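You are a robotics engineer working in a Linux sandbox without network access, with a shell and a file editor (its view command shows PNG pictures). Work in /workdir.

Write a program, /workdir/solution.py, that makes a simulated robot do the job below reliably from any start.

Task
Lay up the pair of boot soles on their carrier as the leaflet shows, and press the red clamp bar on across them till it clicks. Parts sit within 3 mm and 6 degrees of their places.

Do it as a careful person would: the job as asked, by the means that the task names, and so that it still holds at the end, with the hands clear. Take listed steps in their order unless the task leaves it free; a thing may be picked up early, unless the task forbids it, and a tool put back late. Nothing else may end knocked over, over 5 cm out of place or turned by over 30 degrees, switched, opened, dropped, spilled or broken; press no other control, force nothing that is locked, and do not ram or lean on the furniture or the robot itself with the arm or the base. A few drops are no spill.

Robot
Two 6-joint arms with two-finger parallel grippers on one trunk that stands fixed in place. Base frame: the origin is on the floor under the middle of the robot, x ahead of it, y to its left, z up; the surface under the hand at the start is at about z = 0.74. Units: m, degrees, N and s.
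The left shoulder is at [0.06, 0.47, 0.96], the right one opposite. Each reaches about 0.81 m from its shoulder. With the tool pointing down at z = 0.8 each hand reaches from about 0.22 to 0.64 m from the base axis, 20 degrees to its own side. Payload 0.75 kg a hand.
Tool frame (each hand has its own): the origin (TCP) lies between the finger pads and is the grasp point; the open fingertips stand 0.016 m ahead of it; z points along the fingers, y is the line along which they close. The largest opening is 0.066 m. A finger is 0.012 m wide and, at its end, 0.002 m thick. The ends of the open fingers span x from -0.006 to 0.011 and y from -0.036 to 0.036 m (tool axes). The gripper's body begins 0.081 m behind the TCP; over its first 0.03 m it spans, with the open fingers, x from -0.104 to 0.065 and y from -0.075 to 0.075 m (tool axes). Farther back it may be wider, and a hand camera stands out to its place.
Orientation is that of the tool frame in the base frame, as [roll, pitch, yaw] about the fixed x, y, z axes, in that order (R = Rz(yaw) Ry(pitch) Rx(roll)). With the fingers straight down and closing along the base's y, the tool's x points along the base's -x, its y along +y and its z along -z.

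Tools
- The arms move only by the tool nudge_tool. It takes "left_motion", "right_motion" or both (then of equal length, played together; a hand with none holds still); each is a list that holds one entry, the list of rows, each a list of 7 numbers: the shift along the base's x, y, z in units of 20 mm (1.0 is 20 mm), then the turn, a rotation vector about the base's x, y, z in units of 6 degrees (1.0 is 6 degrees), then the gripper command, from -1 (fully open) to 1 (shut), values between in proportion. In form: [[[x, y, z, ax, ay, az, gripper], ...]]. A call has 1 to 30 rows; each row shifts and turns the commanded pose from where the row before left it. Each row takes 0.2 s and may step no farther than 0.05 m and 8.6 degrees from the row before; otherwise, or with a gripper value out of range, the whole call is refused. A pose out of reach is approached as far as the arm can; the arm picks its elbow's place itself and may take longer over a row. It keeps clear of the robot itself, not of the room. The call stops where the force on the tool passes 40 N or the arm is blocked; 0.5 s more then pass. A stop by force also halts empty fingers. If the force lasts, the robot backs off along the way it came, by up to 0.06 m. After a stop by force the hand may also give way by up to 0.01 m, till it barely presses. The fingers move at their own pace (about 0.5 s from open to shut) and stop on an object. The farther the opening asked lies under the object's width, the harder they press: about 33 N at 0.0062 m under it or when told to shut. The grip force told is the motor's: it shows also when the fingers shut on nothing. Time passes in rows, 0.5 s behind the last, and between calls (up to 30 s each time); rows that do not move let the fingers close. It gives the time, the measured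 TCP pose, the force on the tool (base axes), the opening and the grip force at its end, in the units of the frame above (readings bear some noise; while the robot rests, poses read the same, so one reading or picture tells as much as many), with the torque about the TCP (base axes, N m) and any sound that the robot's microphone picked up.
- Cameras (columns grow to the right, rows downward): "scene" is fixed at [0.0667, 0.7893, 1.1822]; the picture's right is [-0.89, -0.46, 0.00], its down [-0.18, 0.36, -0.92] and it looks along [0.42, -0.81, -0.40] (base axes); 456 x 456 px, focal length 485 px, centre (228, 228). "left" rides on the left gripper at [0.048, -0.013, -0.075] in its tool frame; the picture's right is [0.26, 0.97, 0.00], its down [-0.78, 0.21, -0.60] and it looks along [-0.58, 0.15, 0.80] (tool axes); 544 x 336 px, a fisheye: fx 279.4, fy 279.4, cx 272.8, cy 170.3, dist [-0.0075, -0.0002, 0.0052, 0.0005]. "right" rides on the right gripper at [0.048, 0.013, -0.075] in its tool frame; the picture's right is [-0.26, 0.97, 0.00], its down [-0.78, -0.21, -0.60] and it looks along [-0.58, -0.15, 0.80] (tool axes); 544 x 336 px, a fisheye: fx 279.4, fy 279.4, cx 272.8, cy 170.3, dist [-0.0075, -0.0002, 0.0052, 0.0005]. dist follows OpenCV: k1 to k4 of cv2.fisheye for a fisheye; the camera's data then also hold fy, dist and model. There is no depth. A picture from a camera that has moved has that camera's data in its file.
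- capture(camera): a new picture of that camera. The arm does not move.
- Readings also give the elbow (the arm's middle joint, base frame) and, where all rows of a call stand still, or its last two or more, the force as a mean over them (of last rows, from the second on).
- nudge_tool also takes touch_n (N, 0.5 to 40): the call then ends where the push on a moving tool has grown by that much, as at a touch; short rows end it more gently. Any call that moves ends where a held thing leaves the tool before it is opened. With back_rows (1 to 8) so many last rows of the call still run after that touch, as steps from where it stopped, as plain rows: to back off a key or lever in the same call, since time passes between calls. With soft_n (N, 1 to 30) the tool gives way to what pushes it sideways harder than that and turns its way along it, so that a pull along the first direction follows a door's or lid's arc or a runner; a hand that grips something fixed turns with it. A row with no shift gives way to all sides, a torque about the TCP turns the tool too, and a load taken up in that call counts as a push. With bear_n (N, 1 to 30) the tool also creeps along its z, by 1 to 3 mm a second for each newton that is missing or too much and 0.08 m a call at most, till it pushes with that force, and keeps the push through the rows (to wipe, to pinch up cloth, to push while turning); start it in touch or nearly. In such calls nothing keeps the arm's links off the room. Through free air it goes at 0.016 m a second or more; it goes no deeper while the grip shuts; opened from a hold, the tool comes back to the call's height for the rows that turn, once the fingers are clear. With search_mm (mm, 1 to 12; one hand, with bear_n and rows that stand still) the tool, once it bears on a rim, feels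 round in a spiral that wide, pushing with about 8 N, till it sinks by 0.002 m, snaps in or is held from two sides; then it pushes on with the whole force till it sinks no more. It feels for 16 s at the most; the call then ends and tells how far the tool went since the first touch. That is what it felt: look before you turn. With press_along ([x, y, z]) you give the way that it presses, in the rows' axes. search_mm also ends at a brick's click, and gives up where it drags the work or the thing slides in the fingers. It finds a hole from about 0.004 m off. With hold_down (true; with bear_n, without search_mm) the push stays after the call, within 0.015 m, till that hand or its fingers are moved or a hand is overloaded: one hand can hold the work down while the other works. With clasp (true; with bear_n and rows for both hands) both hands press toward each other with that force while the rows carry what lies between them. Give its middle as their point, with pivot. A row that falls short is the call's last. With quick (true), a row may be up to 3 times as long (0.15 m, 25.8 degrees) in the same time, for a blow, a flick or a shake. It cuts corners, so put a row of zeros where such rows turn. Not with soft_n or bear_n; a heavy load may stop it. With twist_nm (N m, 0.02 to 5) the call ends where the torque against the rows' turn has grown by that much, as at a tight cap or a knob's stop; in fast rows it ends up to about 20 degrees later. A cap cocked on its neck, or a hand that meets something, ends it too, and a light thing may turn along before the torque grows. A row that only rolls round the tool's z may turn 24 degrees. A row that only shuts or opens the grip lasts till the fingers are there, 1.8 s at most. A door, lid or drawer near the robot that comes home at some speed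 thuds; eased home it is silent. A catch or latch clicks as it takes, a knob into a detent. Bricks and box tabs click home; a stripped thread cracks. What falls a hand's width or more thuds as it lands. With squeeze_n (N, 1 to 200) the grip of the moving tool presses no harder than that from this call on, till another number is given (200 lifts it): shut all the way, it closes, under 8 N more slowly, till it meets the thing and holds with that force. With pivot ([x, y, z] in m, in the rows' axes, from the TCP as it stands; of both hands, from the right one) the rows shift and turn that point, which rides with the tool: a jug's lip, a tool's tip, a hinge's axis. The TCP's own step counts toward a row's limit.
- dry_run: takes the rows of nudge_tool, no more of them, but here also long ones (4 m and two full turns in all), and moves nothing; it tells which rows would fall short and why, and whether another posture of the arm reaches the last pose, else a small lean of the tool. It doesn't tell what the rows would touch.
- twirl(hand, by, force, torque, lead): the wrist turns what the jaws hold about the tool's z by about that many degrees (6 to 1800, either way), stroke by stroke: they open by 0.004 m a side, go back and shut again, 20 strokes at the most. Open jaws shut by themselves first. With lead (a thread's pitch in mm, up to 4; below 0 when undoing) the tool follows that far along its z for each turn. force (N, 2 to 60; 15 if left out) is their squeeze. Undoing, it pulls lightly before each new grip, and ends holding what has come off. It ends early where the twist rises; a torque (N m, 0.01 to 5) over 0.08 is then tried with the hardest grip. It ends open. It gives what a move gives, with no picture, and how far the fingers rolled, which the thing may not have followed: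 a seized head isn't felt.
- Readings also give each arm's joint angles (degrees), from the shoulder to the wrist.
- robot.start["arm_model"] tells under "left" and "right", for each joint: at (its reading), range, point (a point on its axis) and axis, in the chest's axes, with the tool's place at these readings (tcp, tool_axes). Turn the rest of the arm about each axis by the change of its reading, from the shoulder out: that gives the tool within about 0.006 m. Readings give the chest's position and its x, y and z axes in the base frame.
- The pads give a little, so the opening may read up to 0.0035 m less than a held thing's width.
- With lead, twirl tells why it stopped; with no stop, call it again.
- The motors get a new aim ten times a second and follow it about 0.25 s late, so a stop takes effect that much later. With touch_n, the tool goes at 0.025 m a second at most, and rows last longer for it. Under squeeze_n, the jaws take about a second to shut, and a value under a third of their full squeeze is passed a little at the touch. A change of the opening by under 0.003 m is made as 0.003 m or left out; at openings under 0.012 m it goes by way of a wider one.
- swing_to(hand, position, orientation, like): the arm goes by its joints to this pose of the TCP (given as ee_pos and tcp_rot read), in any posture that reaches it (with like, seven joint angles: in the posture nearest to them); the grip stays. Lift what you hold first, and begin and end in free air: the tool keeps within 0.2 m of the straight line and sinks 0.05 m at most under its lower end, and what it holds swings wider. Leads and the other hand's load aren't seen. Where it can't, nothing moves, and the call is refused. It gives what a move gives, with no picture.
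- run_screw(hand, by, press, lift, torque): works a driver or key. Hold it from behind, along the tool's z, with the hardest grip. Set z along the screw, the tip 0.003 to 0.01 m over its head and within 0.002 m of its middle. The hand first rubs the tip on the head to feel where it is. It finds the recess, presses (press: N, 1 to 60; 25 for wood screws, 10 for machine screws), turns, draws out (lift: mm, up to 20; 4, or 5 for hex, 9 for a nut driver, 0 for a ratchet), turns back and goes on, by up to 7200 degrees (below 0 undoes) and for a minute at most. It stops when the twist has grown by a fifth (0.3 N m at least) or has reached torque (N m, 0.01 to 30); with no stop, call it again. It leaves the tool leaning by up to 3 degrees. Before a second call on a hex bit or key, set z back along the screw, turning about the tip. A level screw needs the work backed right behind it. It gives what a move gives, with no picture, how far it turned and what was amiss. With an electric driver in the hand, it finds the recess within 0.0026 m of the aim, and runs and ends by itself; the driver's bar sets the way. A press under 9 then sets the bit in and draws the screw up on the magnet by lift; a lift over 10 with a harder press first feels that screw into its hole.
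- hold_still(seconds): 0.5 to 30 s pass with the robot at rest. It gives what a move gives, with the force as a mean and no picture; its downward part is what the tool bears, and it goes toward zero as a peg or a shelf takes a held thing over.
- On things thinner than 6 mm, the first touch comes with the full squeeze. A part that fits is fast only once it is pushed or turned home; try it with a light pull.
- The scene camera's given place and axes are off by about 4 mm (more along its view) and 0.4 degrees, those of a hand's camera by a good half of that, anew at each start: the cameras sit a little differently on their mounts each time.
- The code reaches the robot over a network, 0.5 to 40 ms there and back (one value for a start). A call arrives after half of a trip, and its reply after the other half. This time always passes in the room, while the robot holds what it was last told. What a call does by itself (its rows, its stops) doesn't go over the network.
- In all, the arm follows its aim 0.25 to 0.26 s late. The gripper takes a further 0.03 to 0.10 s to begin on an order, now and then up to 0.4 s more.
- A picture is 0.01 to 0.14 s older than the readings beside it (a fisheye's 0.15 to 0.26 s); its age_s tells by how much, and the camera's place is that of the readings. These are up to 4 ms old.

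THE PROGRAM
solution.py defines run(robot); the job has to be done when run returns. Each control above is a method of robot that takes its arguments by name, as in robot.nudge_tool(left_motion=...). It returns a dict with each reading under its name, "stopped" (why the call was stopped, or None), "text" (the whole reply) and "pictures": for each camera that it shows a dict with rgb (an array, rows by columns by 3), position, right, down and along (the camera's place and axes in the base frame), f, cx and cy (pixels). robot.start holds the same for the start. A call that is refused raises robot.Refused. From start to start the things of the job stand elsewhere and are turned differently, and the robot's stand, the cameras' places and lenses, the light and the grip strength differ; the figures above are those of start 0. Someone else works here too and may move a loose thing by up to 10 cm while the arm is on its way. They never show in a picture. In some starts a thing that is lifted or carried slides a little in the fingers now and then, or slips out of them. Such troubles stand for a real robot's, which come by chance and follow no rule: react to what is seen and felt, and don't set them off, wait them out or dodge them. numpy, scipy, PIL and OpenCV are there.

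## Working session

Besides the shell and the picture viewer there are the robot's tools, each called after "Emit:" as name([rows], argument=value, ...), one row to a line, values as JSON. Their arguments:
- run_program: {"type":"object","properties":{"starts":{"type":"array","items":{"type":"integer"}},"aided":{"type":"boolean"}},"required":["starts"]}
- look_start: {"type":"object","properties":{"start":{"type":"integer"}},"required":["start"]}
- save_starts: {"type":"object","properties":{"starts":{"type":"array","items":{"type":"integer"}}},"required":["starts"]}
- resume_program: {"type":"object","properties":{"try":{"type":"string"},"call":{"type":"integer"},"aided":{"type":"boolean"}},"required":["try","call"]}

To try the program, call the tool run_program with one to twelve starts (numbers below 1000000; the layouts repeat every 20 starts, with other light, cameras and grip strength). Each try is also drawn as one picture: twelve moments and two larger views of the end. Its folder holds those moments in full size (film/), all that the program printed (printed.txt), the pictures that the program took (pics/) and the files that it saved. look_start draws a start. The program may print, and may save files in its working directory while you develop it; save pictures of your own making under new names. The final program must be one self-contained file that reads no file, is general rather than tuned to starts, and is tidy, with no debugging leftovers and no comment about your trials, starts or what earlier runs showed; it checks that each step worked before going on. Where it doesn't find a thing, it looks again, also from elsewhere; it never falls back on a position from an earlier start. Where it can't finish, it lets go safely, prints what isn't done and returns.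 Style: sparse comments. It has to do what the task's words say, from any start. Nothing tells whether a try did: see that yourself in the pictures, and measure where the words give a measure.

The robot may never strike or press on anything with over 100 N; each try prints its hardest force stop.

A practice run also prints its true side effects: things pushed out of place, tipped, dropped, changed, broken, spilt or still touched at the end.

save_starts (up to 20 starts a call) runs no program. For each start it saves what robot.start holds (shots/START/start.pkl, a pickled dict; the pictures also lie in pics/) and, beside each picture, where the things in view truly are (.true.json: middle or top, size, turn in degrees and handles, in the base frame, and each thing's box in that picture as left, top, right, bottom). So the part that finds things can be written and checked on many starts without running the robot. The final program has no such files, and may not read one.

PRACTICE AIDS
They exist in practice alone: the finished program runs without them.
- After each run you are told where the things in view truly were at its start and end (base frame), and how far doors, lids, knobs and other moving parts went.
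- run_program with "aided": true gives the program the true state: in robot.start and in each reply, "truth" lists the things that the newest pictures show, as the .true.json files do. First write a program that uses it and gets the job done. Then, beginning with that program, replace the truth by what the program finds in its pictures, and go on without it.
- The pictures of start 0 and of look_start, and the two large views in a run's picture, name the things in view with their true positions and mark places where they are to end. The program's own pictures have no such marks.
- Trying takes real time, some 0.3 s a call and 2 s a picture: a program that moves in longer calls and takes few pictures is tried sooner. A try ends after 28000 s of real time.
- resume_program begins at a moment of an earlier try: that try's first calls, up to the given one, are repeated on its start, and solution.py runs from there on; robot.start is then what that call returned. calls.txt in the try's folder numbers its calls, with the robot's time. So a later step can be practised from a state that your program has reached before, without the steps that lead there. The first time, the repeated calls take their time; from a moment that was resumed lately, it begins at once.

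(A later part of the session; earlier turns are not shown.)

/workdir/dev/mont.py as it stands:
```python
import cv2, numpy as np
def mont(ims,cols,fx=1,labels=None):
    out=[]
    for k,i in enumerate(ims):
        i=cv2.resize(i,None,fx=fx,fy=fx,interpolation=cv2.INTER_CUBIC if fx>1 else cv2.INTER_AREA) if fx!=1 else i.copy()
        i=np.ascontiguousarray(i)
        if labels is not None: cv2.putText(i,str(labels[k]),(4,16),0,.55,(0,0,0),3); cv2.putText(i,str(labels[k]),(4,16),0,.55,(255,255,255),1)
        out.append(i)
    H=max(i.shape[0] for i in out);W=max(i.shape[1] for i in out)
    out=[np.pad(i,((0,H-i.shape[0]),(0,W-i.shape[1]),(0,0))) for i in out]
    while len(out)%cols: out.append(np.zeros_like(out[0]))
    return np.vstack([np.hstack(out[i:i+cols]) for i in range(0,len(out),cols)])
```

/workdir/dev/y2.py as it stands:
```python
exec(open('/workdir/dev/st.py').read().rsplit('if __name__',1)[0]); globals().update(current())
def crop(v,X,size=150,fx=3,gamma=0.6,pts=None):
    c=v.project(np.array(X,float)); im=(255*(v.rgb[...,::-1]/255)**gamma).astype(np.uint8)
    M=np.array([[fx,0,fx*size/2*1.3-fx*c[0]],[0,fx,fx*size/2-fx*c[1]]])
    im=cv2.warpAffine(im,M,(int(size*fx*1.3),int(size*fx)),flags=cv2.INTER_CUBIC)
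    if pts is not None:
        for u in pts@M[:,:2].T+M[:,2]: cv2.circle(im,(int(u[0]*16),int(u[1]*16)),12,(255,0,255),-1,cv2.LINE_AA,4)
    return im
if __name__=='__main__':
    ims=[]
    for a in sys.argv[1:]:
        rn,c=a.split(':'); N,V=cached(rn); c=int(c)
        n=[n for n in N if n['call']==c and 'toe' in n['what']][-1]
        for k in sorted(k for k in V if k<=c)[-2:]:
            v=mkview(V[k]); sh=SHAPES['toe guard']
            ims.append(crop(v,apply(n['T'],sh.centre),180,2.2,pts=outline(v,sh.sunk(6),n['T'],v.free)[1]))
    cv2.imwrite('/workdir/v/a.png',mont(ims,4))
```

```bash
cd /workdir; cat src/g_job.py
```

```text
# ---------------------------------------------------------------- looking and moving


def gaze(hand, target, distance, spin):
    """Joint angles that point the hand's camera at a target from above."""
    away, eye = target - shoulder(hand), mount(hand)[:3, 3]
    for lean in range(0, 50, 10):
        R = (turn(2, np.degrees(np.arctan2(away[1], away[0]))) @ turn(1, -lean) @ turn(2, spin * SIDE[hand]) @ DOWN)[:3, :3]
        q, short = ik(hand, pose(R, target - R @ (eye + distance * unit(FINGERTIP - eye))), 25)
        if short < 15:
            break
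    return q


def parked(hand):
    return ik(hand, shift(360, 420 * SIDE[hand], 1000) @ DOWN)[0]


# span and spread of the search for a part in the fingers: as it was taken, and after it has slid
HOLD_SPREADS = {'round': (([4, 0, 2, 0, 0, 8], [2.5, 0.7, 1, 1.2, 0.8, 4]), ([12, 0, 12, 0, 0, 4], [8, 1, 8, 1.5, 1.2, 3])),
                'long': (([4, 0, 2, 0, 0, 8], [2.5, 0.7, 1, 1.2, 1.5, 4]), ([12, 0, 12, 0, 12, 4], [8, 1, 8, 1.5, 7.5, 3])),
                'heel counter': (([0, 0, 2, 0, 0, 10], [1.2, 0.7, 1, 1.2, 1.5, 6]), ([0, 0, 12, 0, 12, 12], [2, 0.8, 8, 1.2, 8, 10])),
                'toe guard': (([0, 0, 4, 0, 4, 10], [1.5, 0.8, 2, 1.2, 2.5, 6]), ([0, 0, 12, 0, 12, 12], [2, 0.8, 8, 1.2, 8, 10]))}


class Hold:
    """A part in a hand. The grasp is the tool's pose in the part's frame."""

    def __init__(self, part, arm, grasp):
        self.part, self.hand, self.origin = part, arm.hand, part.pose
        self.grasp = self.anchor = grasp
        self.share = 0
        across, pinch = unit(grasp[:3, 1] * [1, 1, 0]), apply(grasp, [1.5, 0, 13])
        self.shape = part.shape.squashed(across, arm.opening + 1.2) if part.kind == 'forefoot pad' else part.shape
        self.hub = inv(grasp) @ level(*part.shape.hub(pinch), heading(grasp @ turn(2, 90)) - 90)


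class Bench:
    """Both arms, and what is known of the carrier and the parts."""

    def __init__(self, robot):
        self.robot = robot
        self.arms = {hand: Arm(robot, hand) for hand in SIDE}
        self.cal = Calibration()
        self.white = {hand: np.ones(3) for hand in SIDE}
        self.parts = [Part(kind, side) for kind in PLACES for side in (1, -1)] + [Part('clamp bar', 0)]
        self.hold = self.busy = None
        self.desk, self.blocks = np.eye(4), []

    def known(self, but=None):
        for part in self.parts:
            if part.seated:
                part.pose = self.cal.carrier() @ part.place
        return [part for part in self.parts if part.pose is not None and part is not but]

    def relief(self, but=None):
        ground = BOARD if but is None or self.hold else min(apply(but.pose, but.shape.points)[:, 2].min(), BOARD)
        parts = [patch for part in self.known(but) for patch in patches(part.shape.cells, part.pose)]
        return Relief(fixtures(self.cal.carrier(), self.desk) + self.blocks + parts, ground)

    def holds(self, hand):
        return self.hold if self.hold and self.hold.hand == hand else None

    def tool(self, hand):
        return self.cal.tool(hand, self.arms[hand].q)

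    def run_through(self, hand, poses, free=True):
        path = np.unwrap(np.vstack([self.arms[hand].q, ik(hand, np.array(poses), 6)[0]]), period=360, axis=0)[1:]
        path[:, 5] = path[:, 5].clip(-172, 172)
        self.arms[hand].follow([self.cal.reading(hand, q) for q in path], free)

    def line(self, hand, *corners, free=False):
        """Straight from pose to pose, in short rows."""
        poses = [self.tool(hand) @ shift(*FINGERTIP)]
        for corner in corners:
            start = poses[-1]
            d = gap_between(corner @ shift(*FINGERTIP), start)
            for s in np.linspace(0, 1, int(norm(d[:3]) / 9 + norm(d[3:]) / 3) + 3)[1:]:
                s = s * (2 - s)
                poses.append(pose(twist(d * s)[:3, :3] @ start[:3, :3], start[:3, 3] + d[:3] * s))
        self.run_through(hand, np.array(poses[1:]) @ shift(*-FINGERTIP), free)

    def travel(self, hand, goal, room=14):
        """Straight up, across no higher than need be, and straight down to the goal's joint angles."""
        arm = self.arms[hand]
        start = ik(hand, self.tool(hand))[0]
        start += 360 * np.round((arm.q - start) / 360)
        count = int(max(norm((goal - start)[3:]) / 7.5, abs(goal - start)[:3].max() / 4, norm((fk(hand, goal) - fk(hand, start))[:3, 3]) / 22)) + 6
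        s = np.cumsum(np.minimum(np.minimum(np.arange(count), np.arange(count, 0, -1)), 4))[:, None]
        s = s / s[-1]
        T = fk(hand, start + (goal - start) * s)
        points = hand_points(max(arm.opening, 33 * (1 - arm.grip)))
        hold = self.holds(hand)
        if hold:
            points = np.vstack([points, apply(inv(hold.grasp), hold.shape.points)])
            up = T[:, :3, :3] @ hold.grasp[2, :3]
            upright = Rotation.from_rotvec(np.cross(up, unit(up[0] + (up[-1] - up[0]) * s))).as_matrix()
            T = T @ shift(z=-HAND)
            T[:, :3, :3] = upright @ T[:, :3, :3]
            T = T @ shift(z=HAND)
        rise = np.maximum(room - self.relief(hold and hold.part).clearance(apply(T, points), 10), 0)
        rise = (rise - 4 * np.maximum(abs(np.arange(count) - np.arange(count)[:, None]) - 1, 0)).max(1).clip(0)
        steps = lambda height: height * (1 - np.cos(np.linspace(0, np.pi, int(height / 11) + 3)[1:-1])) / 2 if height > 1 else np.zeros(0)
        down = np.r_[steps(rise[-1])[::-1], 0] if rise[-1] > 0 else np.zeros(0)
        self.run_through(hand, [*shift(z=steps(rise[0])) @ T[0], *shift(z=rise) @ T, *shift(z=down) @ T[-1]])

    def picture(self, hand):
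        view = View(self.robot.capture(camera=hand)['pictures'][hand], self.arms[hand], self.white[hand])
        view.T = self.cal.camera(view)
        view.hide_fingers(self.cal.tool(hand, view.q))
        return view

    def look(self, hand):
        """A picture, which also updates the pose of the held part and of the carrier."""
        view = self.picture(hand)
        if self.holds(hand):
            self.check_hold(view)
        self.locate(view, 8)
        if self.holds(hand):
            self.hold.part.pose = self.cal.tool(hand, view.q) @ inv(self.hold.grasp)
        return view

    def locate(self, view, span, least=0.6):
        free, carrier = view.without(self.known()), self.cal.carrier()
        view.carrier, view.located, view.lost = carrier, False, False
        if len(outline(view, CARRIER, carrier, free)[0]) > 70:
            fit = lock([view], CARRIER, 'light', carrier, [span, span, 0, 0, 0, span / 4], [10, 10, 4, 2, 2, 3], free=[free])
            note('carrier', view, fit, CARRIER, free, gap_between(fit.T @ shift(*CARRIER.centre), carrier @ shift(*CARRIER.centre)))  #dbg
            view.located, view.lost = fit.share > max(least, 0.75 * (fit.count < 120)), fit.share < 0.6
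            if view.located:
                self.cal.update(view, fit)

    def check_hold(self, view):
        """Measure how the part lies in the fingers. Its outline tells little of its depth, so that stays as it was unless the part has slid."""
        hold, tool = self.hold, self.cal.tool(view.hand, view.q)
        part, hub, anchor = hold.part, tool @ hold.hub, tool @ inv(hold.anchor)
        wall, pitch = isinstance(part.shape, Wall), 0.4 if part.kind in ('heel cushion', 'forefoot pad') else 2.5
        shape = hold.shape.sunk(6) if wall and hold.share else hold.shape
        near, wide = HOLD_SPREADS.get(part.kind, HOLD_SPREADS['long' if pitch > 1 else 'round'])
        if hold.share:
            fit = Fit([view], shape, part.colour, tool @ inv(hold.grasp), [0.6, 0.3, 0.3, 0.4, pitch, 0.6], anchor, hub)
        else:
            fit = lock([view], shape, part.colour, anchor, *near, hub, tries=6)
        note('held', view, fit, shape, view.free, gap_between(inv(hub) @ fit.T @ inv(anchor) @ hub, np.eye(4)))  #dbg
        if fit.share < 0.85:
            starts = [(anchor, wide)] + [(shift(*-drop * anchor[:3, 2]) @ anchor, near) for drop in (3.5, 7)]
            slid = max((lock([view], shape, part.colour, T, *room, hub, tries=4) for T, room in starts), key=lambda fit: fit.share)
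            note('held wide', view, slid, shape, view.free, gap_between(inv(hub) @ slid.T @ inv(anchor) @ hub, np.eye(4)))  #dbg
            if slid.share > max(fit.share + 0.07, 0.62):
                fit, hold.share = slid, 0
        if fit.share < (0.3 if hold.share else 0.5):
            raise Trouble(f'the {part.name} is not seen in the hand')
        part.pose, hold.grasp = fit.T, inv(fit.T) @ tool
        if not hold.share:
            hold.anchor, hold.share = hold.grasp, fit.share

    def view_of(self, hand, x, y, distance, spin):
        """Look at a spot given in the carrier's frame."""
        self.travel(hand, gaze(hand, apply(self.cal.carrier(), [x, y, 770]), distance, spin), 40)
        return self.look(hand)

    def another_view(self, hand, target, distance, views):
        """Look at a point from a direction unlike those of earlier views."""
        q = np.array([gaze(hand, target, distance, spin) for spin in range(-180, 180, 20)])
        tools = fk(hand, q)
        sight = unit((tools @ mount(hand))[:, :3, 3] - target)
        cost = np.minimum(strain(hand, tools), 5) + abs(q - self.arms[hand].q).max(1) / 150 + ramp(sight[:, 2], 0.8, 0.5)
        for view in views:
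            cost += 3 * ramp(sight @ unit(view.T[:3, 3] - target), 0.8, 1)
        self.travel(hand, q[cost.argmin()], 25)
        return self.look(hand)

    def use(self, hand):
        if self.busy not in (None, hand):
            self.arms[self.busy].set_grip(66)
            self.travel(self.busy, parked(self.busy), 25)
        self.busy = hand

    # ------------------------------------------------------------ finding things

    def find_carrier(self, hand):
        for x, y, spin in ((500, 30, 140), (450, 100, 0), (560, -20, -120), (480, 60, 70)):
            q = gaze(hand, np.array([x, y * SIDE[hand], 770]), 330, spin)
            self.travel(hand, q, 40)
            view = self.picture(hand)
            if not self.cal.mounted[hand]:
                view.T = mount(hand)
                fit = lock([view], Fingers(view.opening), 'light', np.eye(4), [4, 4, 4, 0, 0, 0], [3, 3, 3, 0.01, 0.01, 0.01], free=[view.frame])
                note('fingers', view, fit, Fingers(view.opening), view.frame, fit.T[:3, 3])  #dbg
                if fit.share < 0.5:
                    continue
                self.cal.mounts[hand], self.cal.mounted[hand] = inv(fit.T) @ mount(hand), True
                view.T = self.cal.camera(view)
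                view.hide_fingers(self.cal.tool(hand, view.q))
            for _, T in search([view], [view.free], CARRIER, 'light', 0, (300, 750, -250, 250), np.arange(-21, 22, 3)):
                fit = lock([view], CARRIER, 'light', T, [4, 4, 0, 6, 6, 0], [20, 20, 20, 5, 5, 5], tries=6)
                note('found carrier', view, fit, CARRIER, view.free, fit.T[:3, 3])  #dbg
                if fit.share > 0.6:
                    if not any(self.cal.x):
                        self.cal.loosen(40, fit.T)
                        self.desk = self.cal.carrier()
                    self.cal.update(view, fit)
                    sole = sample(view.rgb, view.project(CARRIER.inside, view.carrier))
                    sole = sole[(sole.mean(1) > np.percentile(sole.mean(1), 30)) & (sole.max(1) < 250) | (sole.mean(1) == np.sort(sole.mean(1))[len(sole) // 2])]
                    self.white[hand] = np.median(sole / sole.mean(1)[:, None], 0)
                    return
        raise Trouble('the carrier is not to be seen')

    def regain_carrier(self, hand):
        """Look for the carrier in widening rings about where it was."""
        start, views = self.cal.carrier(), []
        self.cal.loosen(15)
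        for _ in range(3):
            views.append(self.another_view(hand, apply(start, CARRIER.centre), 300, views))
            for offset in sorted(box(range(-100, 101, 20), range(-100, 101, 20), 0), key=norm) if views[-1].lost else ():
                self.cal.loosen(3, shift(*offset) @ start)
                self.locate(views[-1], 12, 0.72)
                if views[-1].located:
                    break
            if views[-1].located:
                return
            self.cal.loosen(0, start)
        raise Trouble('the carrier is not to be seen')

    def refine(self, part, views, T, span):
        """Fit a part near a pose, whose tilt is kept unless another fits clearly better. One view tells little of a flat part's tilt."""
        sunk = part.depth == 6 and norm(apply(T, part.shape.centre) - apply(self.cal.carrier() @ part.place, part.shape.centre)) < 6
        free, shape = [view.without(self.known(part)) for view in views], part.shape.sunk(FLOOR - T[2, 3]) if sunk else part.shape
        wall = isinstance(shape, Wall)

        def fitted(T, span, rocking):
            fit = lock(views, shape, part.colour, T, [span, span, 0, rocking, rocking, 4], [10, 10, 4, *[10 if rocking else 0.7] * 2, 10], free=free)
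            like = np.concatenate([covered(view, shape, part.colour, fit.T, mask) for view, mask in zip(views, free)])
            fit.worth = fit.share * min(like.sum() / (len(like) + 1) * 2, 1) * min(fit.count / 30, 1)
            return fit

        fit = fitted(T, span, 0)
        if fit.worth < 0.85 and wall or fit.worth < 0.72 and len(views) > 1:
            other, margin = fitted(T, span, min(2 * span, 8)), 0.06 if wall else 0.12
            if tilt(other.T) < 3.5:
                other, margin = fitted(levelled(other.T, shape.centre), 2, 0), 0
            fit = other if other.worth > fit.worth + margin else fit
        note(part.name, views[-1], fit, shape, free[-1], np.r_[gap_between(fit.T @ shift(*part.shape.centre), T @ shift(*part.shape.centre)), fit.worth, tilt(fit.T)])  #dbg
        return fit

    def spot(self, part, views, area, heights):
        """The best fit of a part anywhere in an area of the table."""
        free = [view.without(self.known(part)) for view in views]
        yaws = [0] if len(part.turns) > 2 else np.arange(0, 360 / len(part.turns), 10)
        found = sorted((hit for z in heights for hit in search(views, free, part.shape, part.colour, z, area, yaws)), key=lambda hit: -hit[0])
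        fits = [self.refine(part, views, T, 4) for score, T in found[:3] if score > max(0.2, 0.75 * found[0][0])]
        return max(fits, key=lambda fit: fit.worth, default=None)

    def survey(self, hand):
        """Learn the arm's errors from views of the carrier; give views of the board on its side."""
        side = SIDE[hand]
        self.use(hand)
        self.find_carrier(hand)
        for x, y, distance, spin in ((-40, 60, 230, 0), (30, 50, 220, -80), (40, 60, 200, 110)):
            self.view_of(hand, x, y * side, distance, spin)
        self.desk = self.cal.carrier()
        return [self.view_of(hand, x, y * side, 325, spin) for x, y, spin in ((-70, 260, -100), (0, 330, 0), (60, 280, 100))]

    def take_stock(self, views):
        side, (x, y) = SIDE[views[0].hand], self.cal.carrier()[:2, 3]
        area = (x - 205, x + 205, *sorted([y + 140 * side, y + 510 * side]))
        for view in views:
            view.T = self.cal.camera(view)
        for part in self.parts:
            if part.pose is None and (part.side == side or part.kind in ('insole', 'clamp bar')):
                fit = self.spot(part, views, area, [SPACERS if part.kind == 'insole' else BOARD])
                if fit and fit.worth > 0.65:
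                    part.pose = fit.T

    def find(self, part):
        """Look for a part about where it was last seen, then all over the table."""
        middle = apply(self.cal.carrier(), [0, 0, BOARD])
        spots = [middle + [0, y * (part.side or -1) * (-1 if part.kind == 'insole' else 1), 0] for y in (290, 0, -290)]
        if part.pose is not None:
            spots.insert(0, np.r_[apply(part.pose, part.shape.centre)[:2], BOARD])
        part.pose, part.seated = None, False
        for spot in spots:
            hand, views = 'left' if spot[1] > 0 else 'right', []
            self.use(hand)
            self.arms[hand].set_grip(66)
            for _ in range(3):
                views.append(self.another_view(hand, spot, 310, views))
            fit = self.spot(part, views, (spot[0] - 230, spot[0] + 230, spot[1] - 220, spot[1] + 220), (TABLE, BOARD, SPACERS, FLOOR, FLOOR + 10))
            if fit and fit.worth > 0.2:
                spot, views = apply(fit.T, part.shape.centre), []
                for _ in range(2):
                    views.append(self.another_view(hand, spot, 220, views))
                fit = self.refine(part, views, fit.T, 6)
                if fit.worth < 0.7:
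                    views.append(self.another_view(hand, spot, 220, views))
                    T = tumble(views, [view.without(self.known(part)) for view in views], part.shape, part.colour, fit.T)
                    fit = max((self.refine(part, views, T, 2) for T in (fit.T, T)), key=lambda fit: fit.worth)
                if fit.worth > 0.5:
                    part.pose = fit.T
                    return
        raise Trouble(f'the {part.name} is not to be seen')
```

```bash
cd /workdir; cat src/h_lay.py; cat dev/rec.py; cat dev/s.py
```

```text
# ---------------------------------------------------------------- the job


class Job(Bench):
    shaken = clicked = False
    reviewed = None

    def plan(self, part, *options):
        return plan(part, self.cal.carrier(), self.desk, self.relief(part), *options)

    def approach(self, part):
        """Choose hand and grasp, and measure the part anew from just over it."""
        for _ in range(4):
            if part.pose is None:
                self.find(part)
            cost, hand, grasp, _, _ = self.plan(part)
            note('plan', None, None, None, None, (part.name, hand, round(cost, 1), round(np.degrees(np.arctan2(grasp[2, 0], -grasp[2, 2])))))  #dbg
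            if np.isinf(cost):
                self.find(part)
                break
            self.use(hand)
            before = part.pose
            self.arms[hand].set_grip(66)
            over = shift(z=45) @ grasp if grasp[2, 0] > 0 else grasp @ shift(z=45 / grasp[2, 2])
            self.travel(hand, ik(hand, before @ over)[0])
            fit = self.refine(part, [self.look(hand)], before, 8)
            if fit.worth < 0.5:
                part.shun(grasp)
                self.find(part)
                continue
            part.pose = fit.T @ turn(2, (heading(before) - heading(fit.T)) * (len(part.turns) > 2))
            if tilt(part.pose) < 3.5:
                part.pose = levelled(part.pose, part.shape.centre)
            if norm(gap_between(part.pose @ grasp, before @ grasp)[:3]) < 12:
                return hand, grasp
        raise Trouble(f'there is no way to take the {part.name}')

    def pick(self, part, hand, grasp):
        arm, goal, tip = self.arms[hand], part.pose @ grasp, shift(*FINGERTIP)
        arm.jaws(part.opening)
        self.line(hand, part.pose @ shift(z=part.shape.centre[2] * 2 + 12 - apply(grasp, FINGERTIP)[2]) @ grasp, goal, free=True)
        lift = 0
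        for _ in range(3 * (part.width > 5)):
            high = (self.tool(hand) @ tip - goal @ tip)[2, 3]
            if -2.2 < high < 1.1:
                break
            lift -= 0.5 * np.clip(high, -3, 3)
            self.line(hand, shift(z=9) @ goal, shift(z=lift) @ goal)
        note('at', None, None, None, None, gap_between(self.tool(hand) @ tip, goal @ tip))  #dbg
        off = gap_between(inv(goal @ tip) @ self.tool(hand) @ tip, np.eye(4))
        arm.jaws(0)
        note('shut', None, None, None, None, (arm.opening, arm.reply[hand + '_gripper_force']))  #dbg
        if not max(0.7 * part.width - 4, 0.5) < arm.opening < part.width + 6:
            self.let_go(hand, part.opening)
            raise Trouble(f'the fingers missed the {part.name}')
        self.hold = Hold(part, arm, grasp @ shift(off[0], 0, off[2]))
        self.line(hand, shift(z=25) @ self.tool(hand), free=True)
        self.look(hand)

    def lower(self, goal, final):
        """Set the held part down at a pose in the carrier's frame, trying anew while it lands on the brink of its seat.

        Tells whether it may be let go there."""
        hand, part = self.hold.hand, self.hold.part
        middle, aim, relief = shift(*part.shape.centre[:2]), np.zeros(3), self.relief(part)
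        tool = lambda carrier, z: carrier @ goal @ middle @ level(*aim[:2], z, aim[2]) @ inv(middle) @ self.hold.grasp
        fingers_touch = -relief.clearance(apply(tool(self.cal.carrier(), 0), hand_points(part.opening)), 2)
        depth, sink = (part.depth, 2) if final and part.depth else (0, np.clip(fingers_touch, -0.5, 3))
        hover = max(depth + 10, 6 - relief.clearance(apply(self.cal.carrier() @ goal, part.shape.points), 6))
        self.travel(hand, ik(hand, tool(self.cal.carrier(), hover))[0])
        for attempt in range(8):
            if attempt:
                self.line(hand, shift(z=max(depth + 10 - foot[:, 2].min(), 8)) @ self.tool(hand))
            view = self.look(hand)
            now = inv(view.carrier @ goal) @ part.pose
            if len(part.turns) > 2:
                goal = goal @ turn(2, heading(now))
            self.line(hand, tool(view.carrier, max(now[2, 3] - 3, depth + 5)), tool(view.carrier, sink))
            self.cal.loosen(0.5)
            before, view = view, self.look(hand)
            if final and before.lost and view.lost:
                raise Trouble('the carrier is not seen where it was')
            now = inv(view.carrier @ goal) @ part.pose
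            miss = np.r_[(inv(middle) @ now @ middle)[:2, 3], heading(now)]
            foot, ways = apply(now, self.hold.shape.foot), circle(1, 24).T
            overhang = ((foot[:, :2] @ ways).max(0) - (part.shape.foot[:, :2] @ ways).max(0)).max()
            note('poke', None, None, None, None, np.r_[miss, overhang, foot[:, 2].min(), foot[:, 2].max(), self.arms[hand].force[2]])  #dbg
            down = foot[:, 2].max() < depth - 1.2 if depth else foot[:, 2].mean() < sink + 5
            if not final or down and overhang < part.play + 0.12 * attempt:
                return True
            wish = 0.7 * circle(1, 5)[attempt % 5] * (attempt > 2) * bool(depth)
            aim += 0.7 * (np.r_[wish, 0] - miss.clip(-2, 2))
        return part.width > 5 or foot[:, 2].max() < 7.5

    def let_go(self, hand, opening):
        self.arms[hand].rest()
        self.arms[hand].jaws(opening)
        self.hold = None
        self.line(hand, shift(z=45) @ self.tool(hand), free=True)
        self.arms[hand].jaws(66)
        self.cal.loosen(1)

    def put(self):
        """Take the held part to its place or to a station; tells whether it was left at its place."""
        hand, part = self.hold.hand, self.hold.part
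        for aside in (False, True):
            cost, _, _, goal, final = self.plan(part, (hand, self.hold.grasp), aside)
            note('put', None, None, None, None, (round(cost, 1), final))  #dbg
            if np.isfinite(cost) and self.lower(inv(self.cal.carrier()) @ goal, final):
                self.let_go(hand, part.opening)
                if aside and not final:
                    raise Trouble(f'the {part.name} does not go in')
                return final
        raise Trouble(f'there is no way to put the {part.name} down')

    def judge(self, part, views):
        """Measure whether a part sits in its place."""
        carrier = self.cal.carrier()
        for view in views:
            view.T, view.carrier = carrier @ inv(view.carrier) @ view.T, carrier
        places, middle = part.places(carrier), shift(*part.shape.centre)
        place = places[abs(wrap(heading(places) - heading(part.pose))).argmin()]
        fit = self.refine(part, views, place, 2)
        miss = gap_between(fit.T @ middle, place @ middle)
        note('inspect', None, None, None, None, np.r_[miss, fit.worth])  #dbg
        highest = {'clamp bar': 6, 'insole': 5, 'toe guard': 2.6}.get(part.kind, 1.9)
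        square = len(part.turns) > 2 or abs(miss[5]) < 4.5
        part.seated = bool(fit.worth > 0.5 and norm(miss[:2]) < 2.3 and miss[2] < highest and tilt(fit.T) < 3.5 and square)
        part.pose = fit.T
        return fit

    def inspect(self, hand, part):
        views = [self.look(hand)]
        for _ in range(2):
            views.append(self.another_view(hand, apply(part.pose, part.shape.centre), 190, views))
            fit = self.judge(part, [view for view in views if view.located] or views)
            if part.seated:
                return
        if fit.worth <= 0.5:
            self.find(part)

    def lay(self, part):
        for _ in range(5):
            if part.seated:
                return
            hand, grasp = self.approach(part)
            try:
                self.pick(part, hand, grasp)
                if self.put():
                    self.inspect(hand, part)
                    if not part.seated:
                        raise Trouble(f'the {part.name} does not sit in its place')
            except Trouble:
                part.shun(grasp)
                raise
        if not part.seated:
            raise Trouble(f'the {part.name} cannot be brought to its place')

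    def review(self):
        """Look over both soles for parts that have been knocked out of place since."""
        for hand in sorted(SIDE, key=lambda hand: hand != self.busy):
            self.use(hand)
            side, views = SIDE[hand], []
            for x in (-50, 50, 0):
                views.append(self.another_view(hand, apply(self.cal.carrier(), [x, 65 * side, FLOOR]), 240, views))
            for part in self.parts:
                if part.seated and part.side == side:
                    shown = np.array([[len(covered(view, part.shape, part.colour, part.pose, mask)) for mask in (view.without(self.known(part)), view.free)]
                                      for view in views]).sum(0)
                    if shown[0] > 0.5 * shown[1]:
                        self.judge(part, views)
                    if not part.seated:
                        self.inspect(hand, part)

    def reach(self, spots, opening):
        """Bring a hand over the handiest of some spots on the carrier. Gives the hand and the tool's pose at that spot."""
        k, yaw, lean = (a.ravel() for a in np.meshgrid(range(len(spots)), np.arange(0, 360, 15), np.arange(-40, 41, 5)))
        tools = level(*np.array(spots)[k].T, yaw) @ shift(z=5 * abs(np.sin(np.radians(lean)))) @ turn(1, lean) @ DOWN @ shift(*-FINGERTIP)
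        costs = np.array([awkwardness(hand, self.cal.carrier() @ shift(z=2) @ tools, opening, self.relief()) + (lean / 20) ** 2 for hand in SIDE])
        side, k = np.unravel_index(costs.argmin(), costs.shape)
        hand = list(SIDE)[side]
        note('reach', None, None, None, None, (hand, costs.min(), yaw[k], lean[k]))  #dbg
        if np.isinf(costs.min()):
            raise Trouble('the middle of the carrier is out of reach')
        self.use(hand)
        self.arms[hand].set_grip(opening)
        self.travel(hand, ik(hand, self.cal.carrier() @ shift(z=35) @ tools[k])[0])
        view = self.look(hand)
        if view.lost:
            raise Trouble('the carrier is not seen where it was')
        return hand, view.carrier @ tools[k]

    def draw_carrier(self):
        """A carrier at the limit of reach is drawn a little nearer by its post."""
        start = self.cal.carrier()
        way = min(self.desk[0, 3] - 490, 36) - (self.desk - start)[0, 3]
        if way < 18:
            return
        hand, tool = self.reach([(0, 0, POST - 12)], 36)
        self.line(hand, tool, free=True)
        self.arms[hand].jaws(0)
        note('post', None, None, None, None, (way, self.arms[hand].opening))  #dbg
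        if self.arms[hand].opening > 12:
            self.line(hand, shift(-way) @ self.tool(hand))
            self.cal.loosen(5, shift(*(self.tool(hand) - tool)[:2, 3]) @ start)
        self.let_go(hand, 36)
        self.regain_carrier(hand)
        if (start - self.cal.carrier())[0, 3] < way / 2:
            raise Trouble('the carrier has not come along')

    def press(self):
        """Push down beside the pin, harder and harder, till the click."""
        top = -self.relief().clearance(apply(self.cal.carrier(), [[0, 10, 0]]))
        hand, tool = self.reach([(0, y, top) for y in (-11, 11)], 0)
        arm = self.arms[hand]
        self.line(hand, shift(z=1) @ tool)
        way = unit(np.r_[0.3 * unit(shoulder(hand)[:2] - tool[:2, 3]), -1])
        arm.heard, arm.astray = '', True
        for force, rows in [(15, 4), (25, 5), (30, 8)] + [(None, 2)] * 4:
            if force:
                arm.nudge([[0, 0, 0, 0, 0, 0, 1]] * rows, bear_n=force, press_along=way.tolist())
            else:
                arm.nudge([[*(0.1 * way).tolist(), 0, 0, 0, 1]] * rows)
            note('pressed', None, None, None, None, (force, arm.force, gap_between(self.tool(hand) @ shift(*FINGERTIP), tool @ shift(*FINGERTIP))[:3], arm.heard))  #dbg
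            self.clicked = 'snap' in arm.heard or 'click' in arm.heard
            if self.clicked or arm.reply['stopped']:
                break
        arm.withdraw()
        arm.jaws(66)
        self.regain_carrier(hand)
        self.inspect(hand, self.parts[-1])
        if not self.clicked:
            raise Trouble('the clamp bar has not clicked')

    def free_hands(self):
        """Back off from any stop, and put what is held back where it was taken. Gives that part."""
        hold = self.hold
        if hold:
            hold.part.pose = self.tool(hold.hand) @ inv(hold.grasp)
        for arm in self.arms.values():
            if arm.astray:
                arm.withdraw()
        if hold and self.arms[hold.hand].opening > 0.5:
            self.travel(hold.hand, ik(hold.hand, shift(z=20) @ hold.origin @ hold.grasp)[0])
            self.line(hold.hand, shift(z=1.5) @ hold.origin @ hold.grasp)
            hold.part.pose = hold.origin
            self.let_go(hold.hand, hold.part.opening)
        self.hold = None
        return hold and hold.part

    def recover(self):
        dropped, before = self.free_hands(), self.cal.carrier()
        self.arms[self.busy].set_grip(66)
        if dropped:
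            self.reviewed = None
            self.find(dropped)
        if any(self.cal.x):
            self.regain_carrier(self.busy)
        carrier = self.cal.carrier()
        for part in self.known():
            if not part.seated and (part is dropped or norm((carrier - before)[:2, 3]) > 3):
                if norm(apply(part.pose, part.shape.centre) - apply(carrier @ part.place, part.shape.centre)) < 5:
                    self.inspect(self.busy, part)
        self.shaken = False

    def persist(self, tries, step, *arguments):
        for tries_left in reversed(range(tries)):
            try:
                if self.shaken:
                    self.recover()
                return step(*arguments)
            except (Trouble, self.robot.Refused) as trouble:
                note('TROUBLE', None, None, None, None, trouble)  #dbg
                self.shaken = True
                if not tries_left:
                    raise

    def advance(self):
        """Do the first thing that is still to do. The soles are looked over before the insoles and the bar go on."""
        part = next((part for part in self.parts if not part.seated), None)
        if self.clicked:
            return
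        if part is None:
            self.press()
        elif part.kind in ('insole', 'clamp bar') and self.reviewed != part.kind:
            self.review()
            self.reviewed = part.kind
        else:
            self.lay(part)

    def work(self):
        for hand in SIDE:
            self.arms[hand].sync(parked(hand))
        for views in [self.persist(3, self.survey, hand) for hand in SIDE]:
            self.take_stock(views)
        for part in self.parts:
            if part.pose is None:
                self.persist(3, self.find, part)
            self.blocks += spacers(part) * (part.kind == 'insole')
        with contextlib.suppress(Trouble):
            self.persist(2, self.draw_carrier)
        for _ in range(40):
            self.persist(8, self.advance)
        self.use(None)


def run(robot):
    job = Job(robot)
    try:
        job.work()
    except (Trouble, robot.Refused) as trouble:
        print(f'Stopped: {trouble}.')
        with contextlib.suppress(Trouble, robot.Refused):
            job.free_hands()
            job.use(None)
    undone = [f'lay the {part.name}' for part in job.parts if not part.seated] + ['press the clamp bar on'] * (not job.clicked)
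    print('Not done: ' + ', '.join(undone) if undone else 'Both soles are laid up and the clamp bar has clicked.')


import pickle, traceback
np.set_printoptions(precision=2,suppress=True,linewidth=200)
LOG=[]; NOTES=[]; CLOCK=[0,0]
def note(what,view,fit,shape,free,data):
    NOTES.append('%d t%.0f %s %s %s'%(CLOCK[1],CLOCK[0],what,'' if fit is None else 'sh%.2f n%d'%(fit.share,fit.count),data if not isinstance(data,tuple) else ' '.join(map(str,data))))
class Recorder:
    def __init__(s,robot): s.robot=robot; s.start=robot.start; s.Refused=robot.Refused; LOG.append(('start',{},{k:v for k,v in robot.start.items() if k!='pictures'}))
    def __getattr__(s,name):
        def call(**kw):
            CLOCK[1]+=1
            try: r=getattr(s.robot,name)(**kw)
            except s.robot.Refused as e: LOG.append((name,kw,str(e))); NOTES.append('refused '+str(e)); raise
            CLOCK[0]=r.get('clock',CLOCK[0]); c=dict(r)
            c['pictures']={k:{a:b for a,b in p.items() if a!='rgb'} for k,p in r.get('pictures',{}).items()}
            if r.get('stopped') or r.get('heard'): NOTES.append('%d TEXT %s %s'%(CLOCK[1],r.get('stopped') or '',r.get('heard') or ''))
            LOG.append((name,kw,c)); return r
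        return call
_run=run
def run(robot):
    try: _run(Recorder(robot))
    except Exception: NOTES.append(traceback.format_exc()); print(NOTES[-1][-200:])
    pickle.dump(LOG,open('log.pkl','wb')); open('notes.txt','w').write('\n'.join(NOTES)+'\n')
"""one line per part: plans, pokes, verdicts"""
import sys,re,glob
for a in sys.argv[1:]:
  for d in sorted(glob.glob('/workdir/runs/'+a)):
    print('==',d[14:]); line=''; pokes=0; cur=None
    for l in open(d+'/notes.txt'):
        w=l.split()
        if len(w)<3 or not w[0].isdigit(): print(l.rstrip()[:200]); continue
        k=w[2] if w[1][0]=='t' else w[1]
        if k=='poke': pokes+=1; continue
        if k not in('plan','inspect','TROUBLE','TEXT','reach','pressed','post'): continue
        if pokes: line+=' p%d'%pokes; pokes=0
        if k=='plan':
            name=' '.join(w[3:-3])
            if name!=cur: line+=(' | ' if line else '')+w[0]+' '+''.join(x[:2] for x in name.split()); cur=name
            line+=' %s%s%s'%(w[-3][0],w[-1],'(%s)'%w[-2] if float(w[-2])>9 else '')
        elif k=='inspect':
            v=[float(x) for x in l[l.index('[')+1:l.index(']')].split()]
            line+=' i' if (v[0]**2+v[1]**2)**.5<1.7 and v[2]<1.6 and v[6]>.65 else ' i[%.1f %.1f %.1f w%.1f]'%(*v[:3],v[6])
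        elif k=='TROUBLE': line+=' <%s %s>'%(w[0],'SLIP' if 'left the tool' in l else ' '.join(w[3:])[:60])
        elif k=='TEXT' and 'left the tool' not in l: line+=' {%s %s}'%(w[0],' '.join(w[2:])[:50])
        elif k in('reach','post'): line+=' | '+w[0]+' '+k
        elif k=='pressed': line+=' '+w[3]
    print(line)
```

```bash
cd /workdir; cat dev/y8.py; cat /tmp/R; ls runs | tail -30; cat dev/ed.py; cat dev/tplan.py
```

```text
exec(open('/workdir/dev/y2.py').read().rsplit('if __name__',1)[0])
import types,os
kind=sys.argv[1]; verbose=len(sys.argv)>2 and sys.argv[2]=='v'
runs=[a for a in sys.argv[2:] if a!='v'] or ['019_start%d'%k for k in (0,3,5,7,8,14)]
E=[]; LOGN=[]; SH=[]; lost=0
def note(what,view,fit,shape,free,data): LOGN.append((what,fit.share,data))
current_G=Bench.check_hold.__globals__; current_G['note']=note
def seqs(rn):
    f=f'/tmp/seq_{rn}_{kind}.pkl'
    if os.path.exists(f): return pickle.load(open(f,'rb'))
    N,V=cached(rn); out=[]
    for i,n in enumerate(N):
        if n['what']=='plan': lean=n['data'][3]
        if n['what']=='shut': cur=None; opening=n['data'][0]
        if n['what']=='held' and kind in n['part']:
            if cur is None: cur=[]; out.append((lean,opening,cur))
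            cur.append(dict(n,v=V[n['call']],poke=any(m['what']=='poke' and m['call']==n['call'] for m in N[i:i+5])))
    pickle.dump(out,open(f,'wb')); return out
for rn in runs:
  for lean,opening,cur in seqs(rn):
    hold=None; line=''
    for n in cur:
        d=n['v']; v=mkview(d); v.T=n['viewT']; tool=n['tool']
        if hold is None:
            fr=tool@shift(*FINGERTIP); anchor=inv(fr@twist(n['data'])@inv(fr))@n['T'] if rn<'020' else tool@inv(n['grasp'])
            part=Part(kind,1 if 'left' in n['part'] else -1 if 'right' in n['part'] else 0); part.pose=anchor
            hold=Hold(part,types.SimpleNamespace(hand=v.hand,opening=opening),inv(anchor)@tool)
        me=types.SimpleNamespace(hold=hold,cal=types.SimpleNamespace(tool=lambda h,q:tool))
        LOGN.clear()
        try: Bench.check_hold(me,v)
        except Trouble as t: lost+=1; line+=' %d LOST'%n['call']; continue
        s='/'.join('%.2f'%l[1] for l in LOGN)
        if n is cur[0]: SH.append(hold.share); line+=' '+s+str(LOGN[-1][2].round(1))
        if n['poke'] and 'carrier' in d:
            rel=inv(d['carrier'])@d['T']@inv(v.T)@part.pose
            P=apply(rel,np.vstack(hold.shape.cells)); c=apply(rel,part.shape.centre); c[2]=(P[:,2].min()+P[:,2].max())/2
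            car=[t for t in n['truth'] if 'carrier' in t['name']]
            if not car: continue
            C=level(*np.array(car[0]['centre'][:2])*1000,0,car[0]['yaw']+90)
            t=min([t for t in n['truth'] if kind in t['name']],key=lambda t:norm(apply(inv(C),np.array(t['centre'])*1000)-c))
            if norm(c[:2])>150: continue
            e=np.r_[c-apply(inv(C),np.array(t['centre'])*1000),wrap(heading(rel)+heading(C)-t['yaw'],90)*(kind!='heel cushion'),tilt(rel)-t['tilt']]; E.append(np.r_[e,lean])
            if line.count('\n')<2 or n is cur[-1]: line+='\n      %d %s %s t%d'%(n['call'],s,e.round(1),t['tilt'])
    if verbose: print(rn[4:],cur[0]['call'],n['part'][0],v.hand[0],lean,line)
E=np.array(E); print(kind,'lost',lost,'share',np.percentile(SH,[10,50]))
for nm,m in(('pos',E[:,5]>=0),('neg',E[:,5]<0)):
    if m.any(): print('  ',nm,m.sum(),'median',np.median(E[m,:5],0),'rms',np.sqrt((E[m,:5]**2).mean(0)))
018_start0 018_start3 018_start7 019_start0 019_start3 019_start5 019_start7 019_start8 019_start14 020_start24 020_start37 021_start42 021_start55 021_start56
015_start0
016_start0
016_start7
017_start0
017_start14
017_start3
017_start7
018_start0
018_start3
018_start7
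019_start0
019_start14
019_start3
019_start5
019_start7
019_start8
020_start24
020_start37
021_start41
021_start42
021_start46
021_start49
021_start50
021_start51
021_start52
021_start53
021_start55
021_start56
021_start58
021_start59
def sub(f,a,b,n=1):
    s=open('/workdir/src/'+f).read(); assert a in s,(f,a); open('/workdir/src/'+f,'w').write(s.replace(a,b) if n==0 else s.replace(a,b,n))
def between(f,a,b,new):
    s=open('/workdir/src/'+f).read(); i=s.index(a); j=s.index(b,i) if b else len(s); open('/workdir/src/'+f,'w').write(s[:i]+new+s[j:])
exec(open('/workdir/dev/lib.py').read())
def truth_layout(s):
    tr={}
    for f in glob.glob(f'/workdir/shots/{s}/**/*.true.json',recursive=True):
        d=json.load(open(f)); d=d if isinstance(d,list) else d.get('things',d)
        for t in d: tr[(t['name'],tuple(t['centre']))]=t
    c=[t for t in tr.values() if t['name']=='sole carrier'][0]; C=shift(c['centre'][0]*1000,c['centre'][1]*1000,0); out={}
    for t in tr.values():
        n=KIND.get(t['name'],t['name'])
        if n not in SHAPES: continue
        p=np.array(t['centre'])*1000; side='left ' if p[1]>C[1,3] else 'right '
        yaw=t['yaw']+90+(180 if n=='heel counter' else 0)+(-90 if n=='clamp bar' else 0)
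        T=level(*p,yaw)@shift(*-SHAPES[n].centre); T[2,3]=SPACERS if 'insole' in n else BOARD
        out[n if 'insole' in n or 'bar' in n else side+n]=T
    return C,out
def lean(g): return np.degrees(np.arctan2(g[2,0],-g[2,2]))
if __name__=='__main__':
  parts=[Part(k,s) for k in PLACES for s in (1,-1)]+[Part('clamp bar',0)]
  print([len(p.grasps) for p in parts],len(hand_points(20)))
  for a in sys.argv[1:]:
    s,pull=map(int,(a+':0').split(':')[:2]); D,tr=truth_layout(s); C=shift(-pull)@D; o=[]; t=time.time()
    for p in parts: p.pose=tr.get(p.name)
    BL=[x for p in parts[10:12] if p.pose is not None for x in spacers(p)]
    for p in parts:
        if p.pose is None: o.append('?'); p.pose=C@p.place; continue
        R=Relief(fixtures(C,D)+BL+[x for q in parts if q is not p and q.pose is not None for x in patches(q.shape.cells,q.pose)],BOARD); w=''
        for k in range(4):
            c,h,g,goal,final=plan(p,C,D,R)
            if k==0: w='%.1f'%c
            if not np.isfinite(c): break
            w+='%s%.0f'%(h[0],lean(g)); p.pose=goal
            if final: break
        o.append(w); p.pose=C@p.place
    print(s,C[:2,3].astype(int),' '.join(o),'%.0fs'%(time.time()-t),flush=True)
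```

```bash
cd /workdir; export OMP_NUM_THREADS=1; (python3 dev/y8.py 'toe guard' $(cat /tmp/R) > /tmp/a0.txt; python3 dev/y8.py 'heel counter' $(cat /tmp/R) >> /tmp/a0.txt) ; cat /tmp/a0.txt; head -30 dev/lib.py
```

```text
toe guard lost 0 share [0.74 0.81]
   pos 93 median [-0.77  0.1  -1.06 -0.06 -0.13] rms [2.07 1.88 2.98 1.04 1.03]
   neg 39 median [-1.25  4.02  0.29  3.64 -0.62] rms [3.53 4.56 1.03 4.1  2.08]
heel counter lost 3 share [0.76 0.8 ]
   pos 70 median [ 0.6   0.15 -0.34 -0.3  -0.07] rms [1.08 0.94 2.41 1.08 1.  ]
import glob, pickle, json, sys, time
for f in sorted(glob.glob('/workdir/src/[a-y]_*.py')): exec(compile(open(f).read(),f,'exec'))
exec(open('/workdir/dev/mont.py').read())
np.set_printoptions(precision=2,suppress=True,linewidth=190)
TRACE=[]
class FakeRobot:
    def __init__(s,r): s.start=r
def oldviews(run):
    out=[]
    for l in pickle.load(open(f'/workdir/runs/{run}/log.pkl','rb')):
        if l[0]!='cap': continue
        if l[1]=='scene': out.append(None); continue
        v=View(l[2],Arm(FakeRobot(l[3]),l[1])); v.truth=l[4]; v.tag=l[5] if len(l)>5 else ''; out.append(v)
    return out
def canvas(v,fx=1.5,shade=True):
    im=v.rgb[...,::-1].copy()
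    if shade: im[v.free==0]=im[v.free==0]*.7+[0,0,50]
    return cv2.resize(im.clip(0,255).astype(np.uint8),None,fx=fx,fy=fx,interpolation=cv2.INTER_CUBIC)
def dots(im,v,shape,T,col=(0,0,255),free=None):
    fx=im.shape[1]/544
    for u in (outline(v,shape,T,v.free if free is None else free)[1]+.5)*fx-.5: cv2.circle(im,(int(u[0]*16),int(u[1]*16)),9,col,-1,cv2.LINE_AA,4)
    return im
KIND={'nylon shank':'shank'}
def survey(s):
    """replay calibration on the survey data; returns views, cal, truth poses in my frame"""
    V=oldviews(f'012_start{s}'); cal=Calibration(); first=True; seen={}
    for i,v in enumerate(V):
        h=v.hand; k=i%7
        if k==0:
            v.T=mount(h); f=lock([v],Fingers(v.opening),'dark',np.eye(4),[4,4,4,0,0,0],[3,3,3,.01,.01,.01],free=[v.frame]); cal.mounts[h]=inv(f.T)@mount(h)
```

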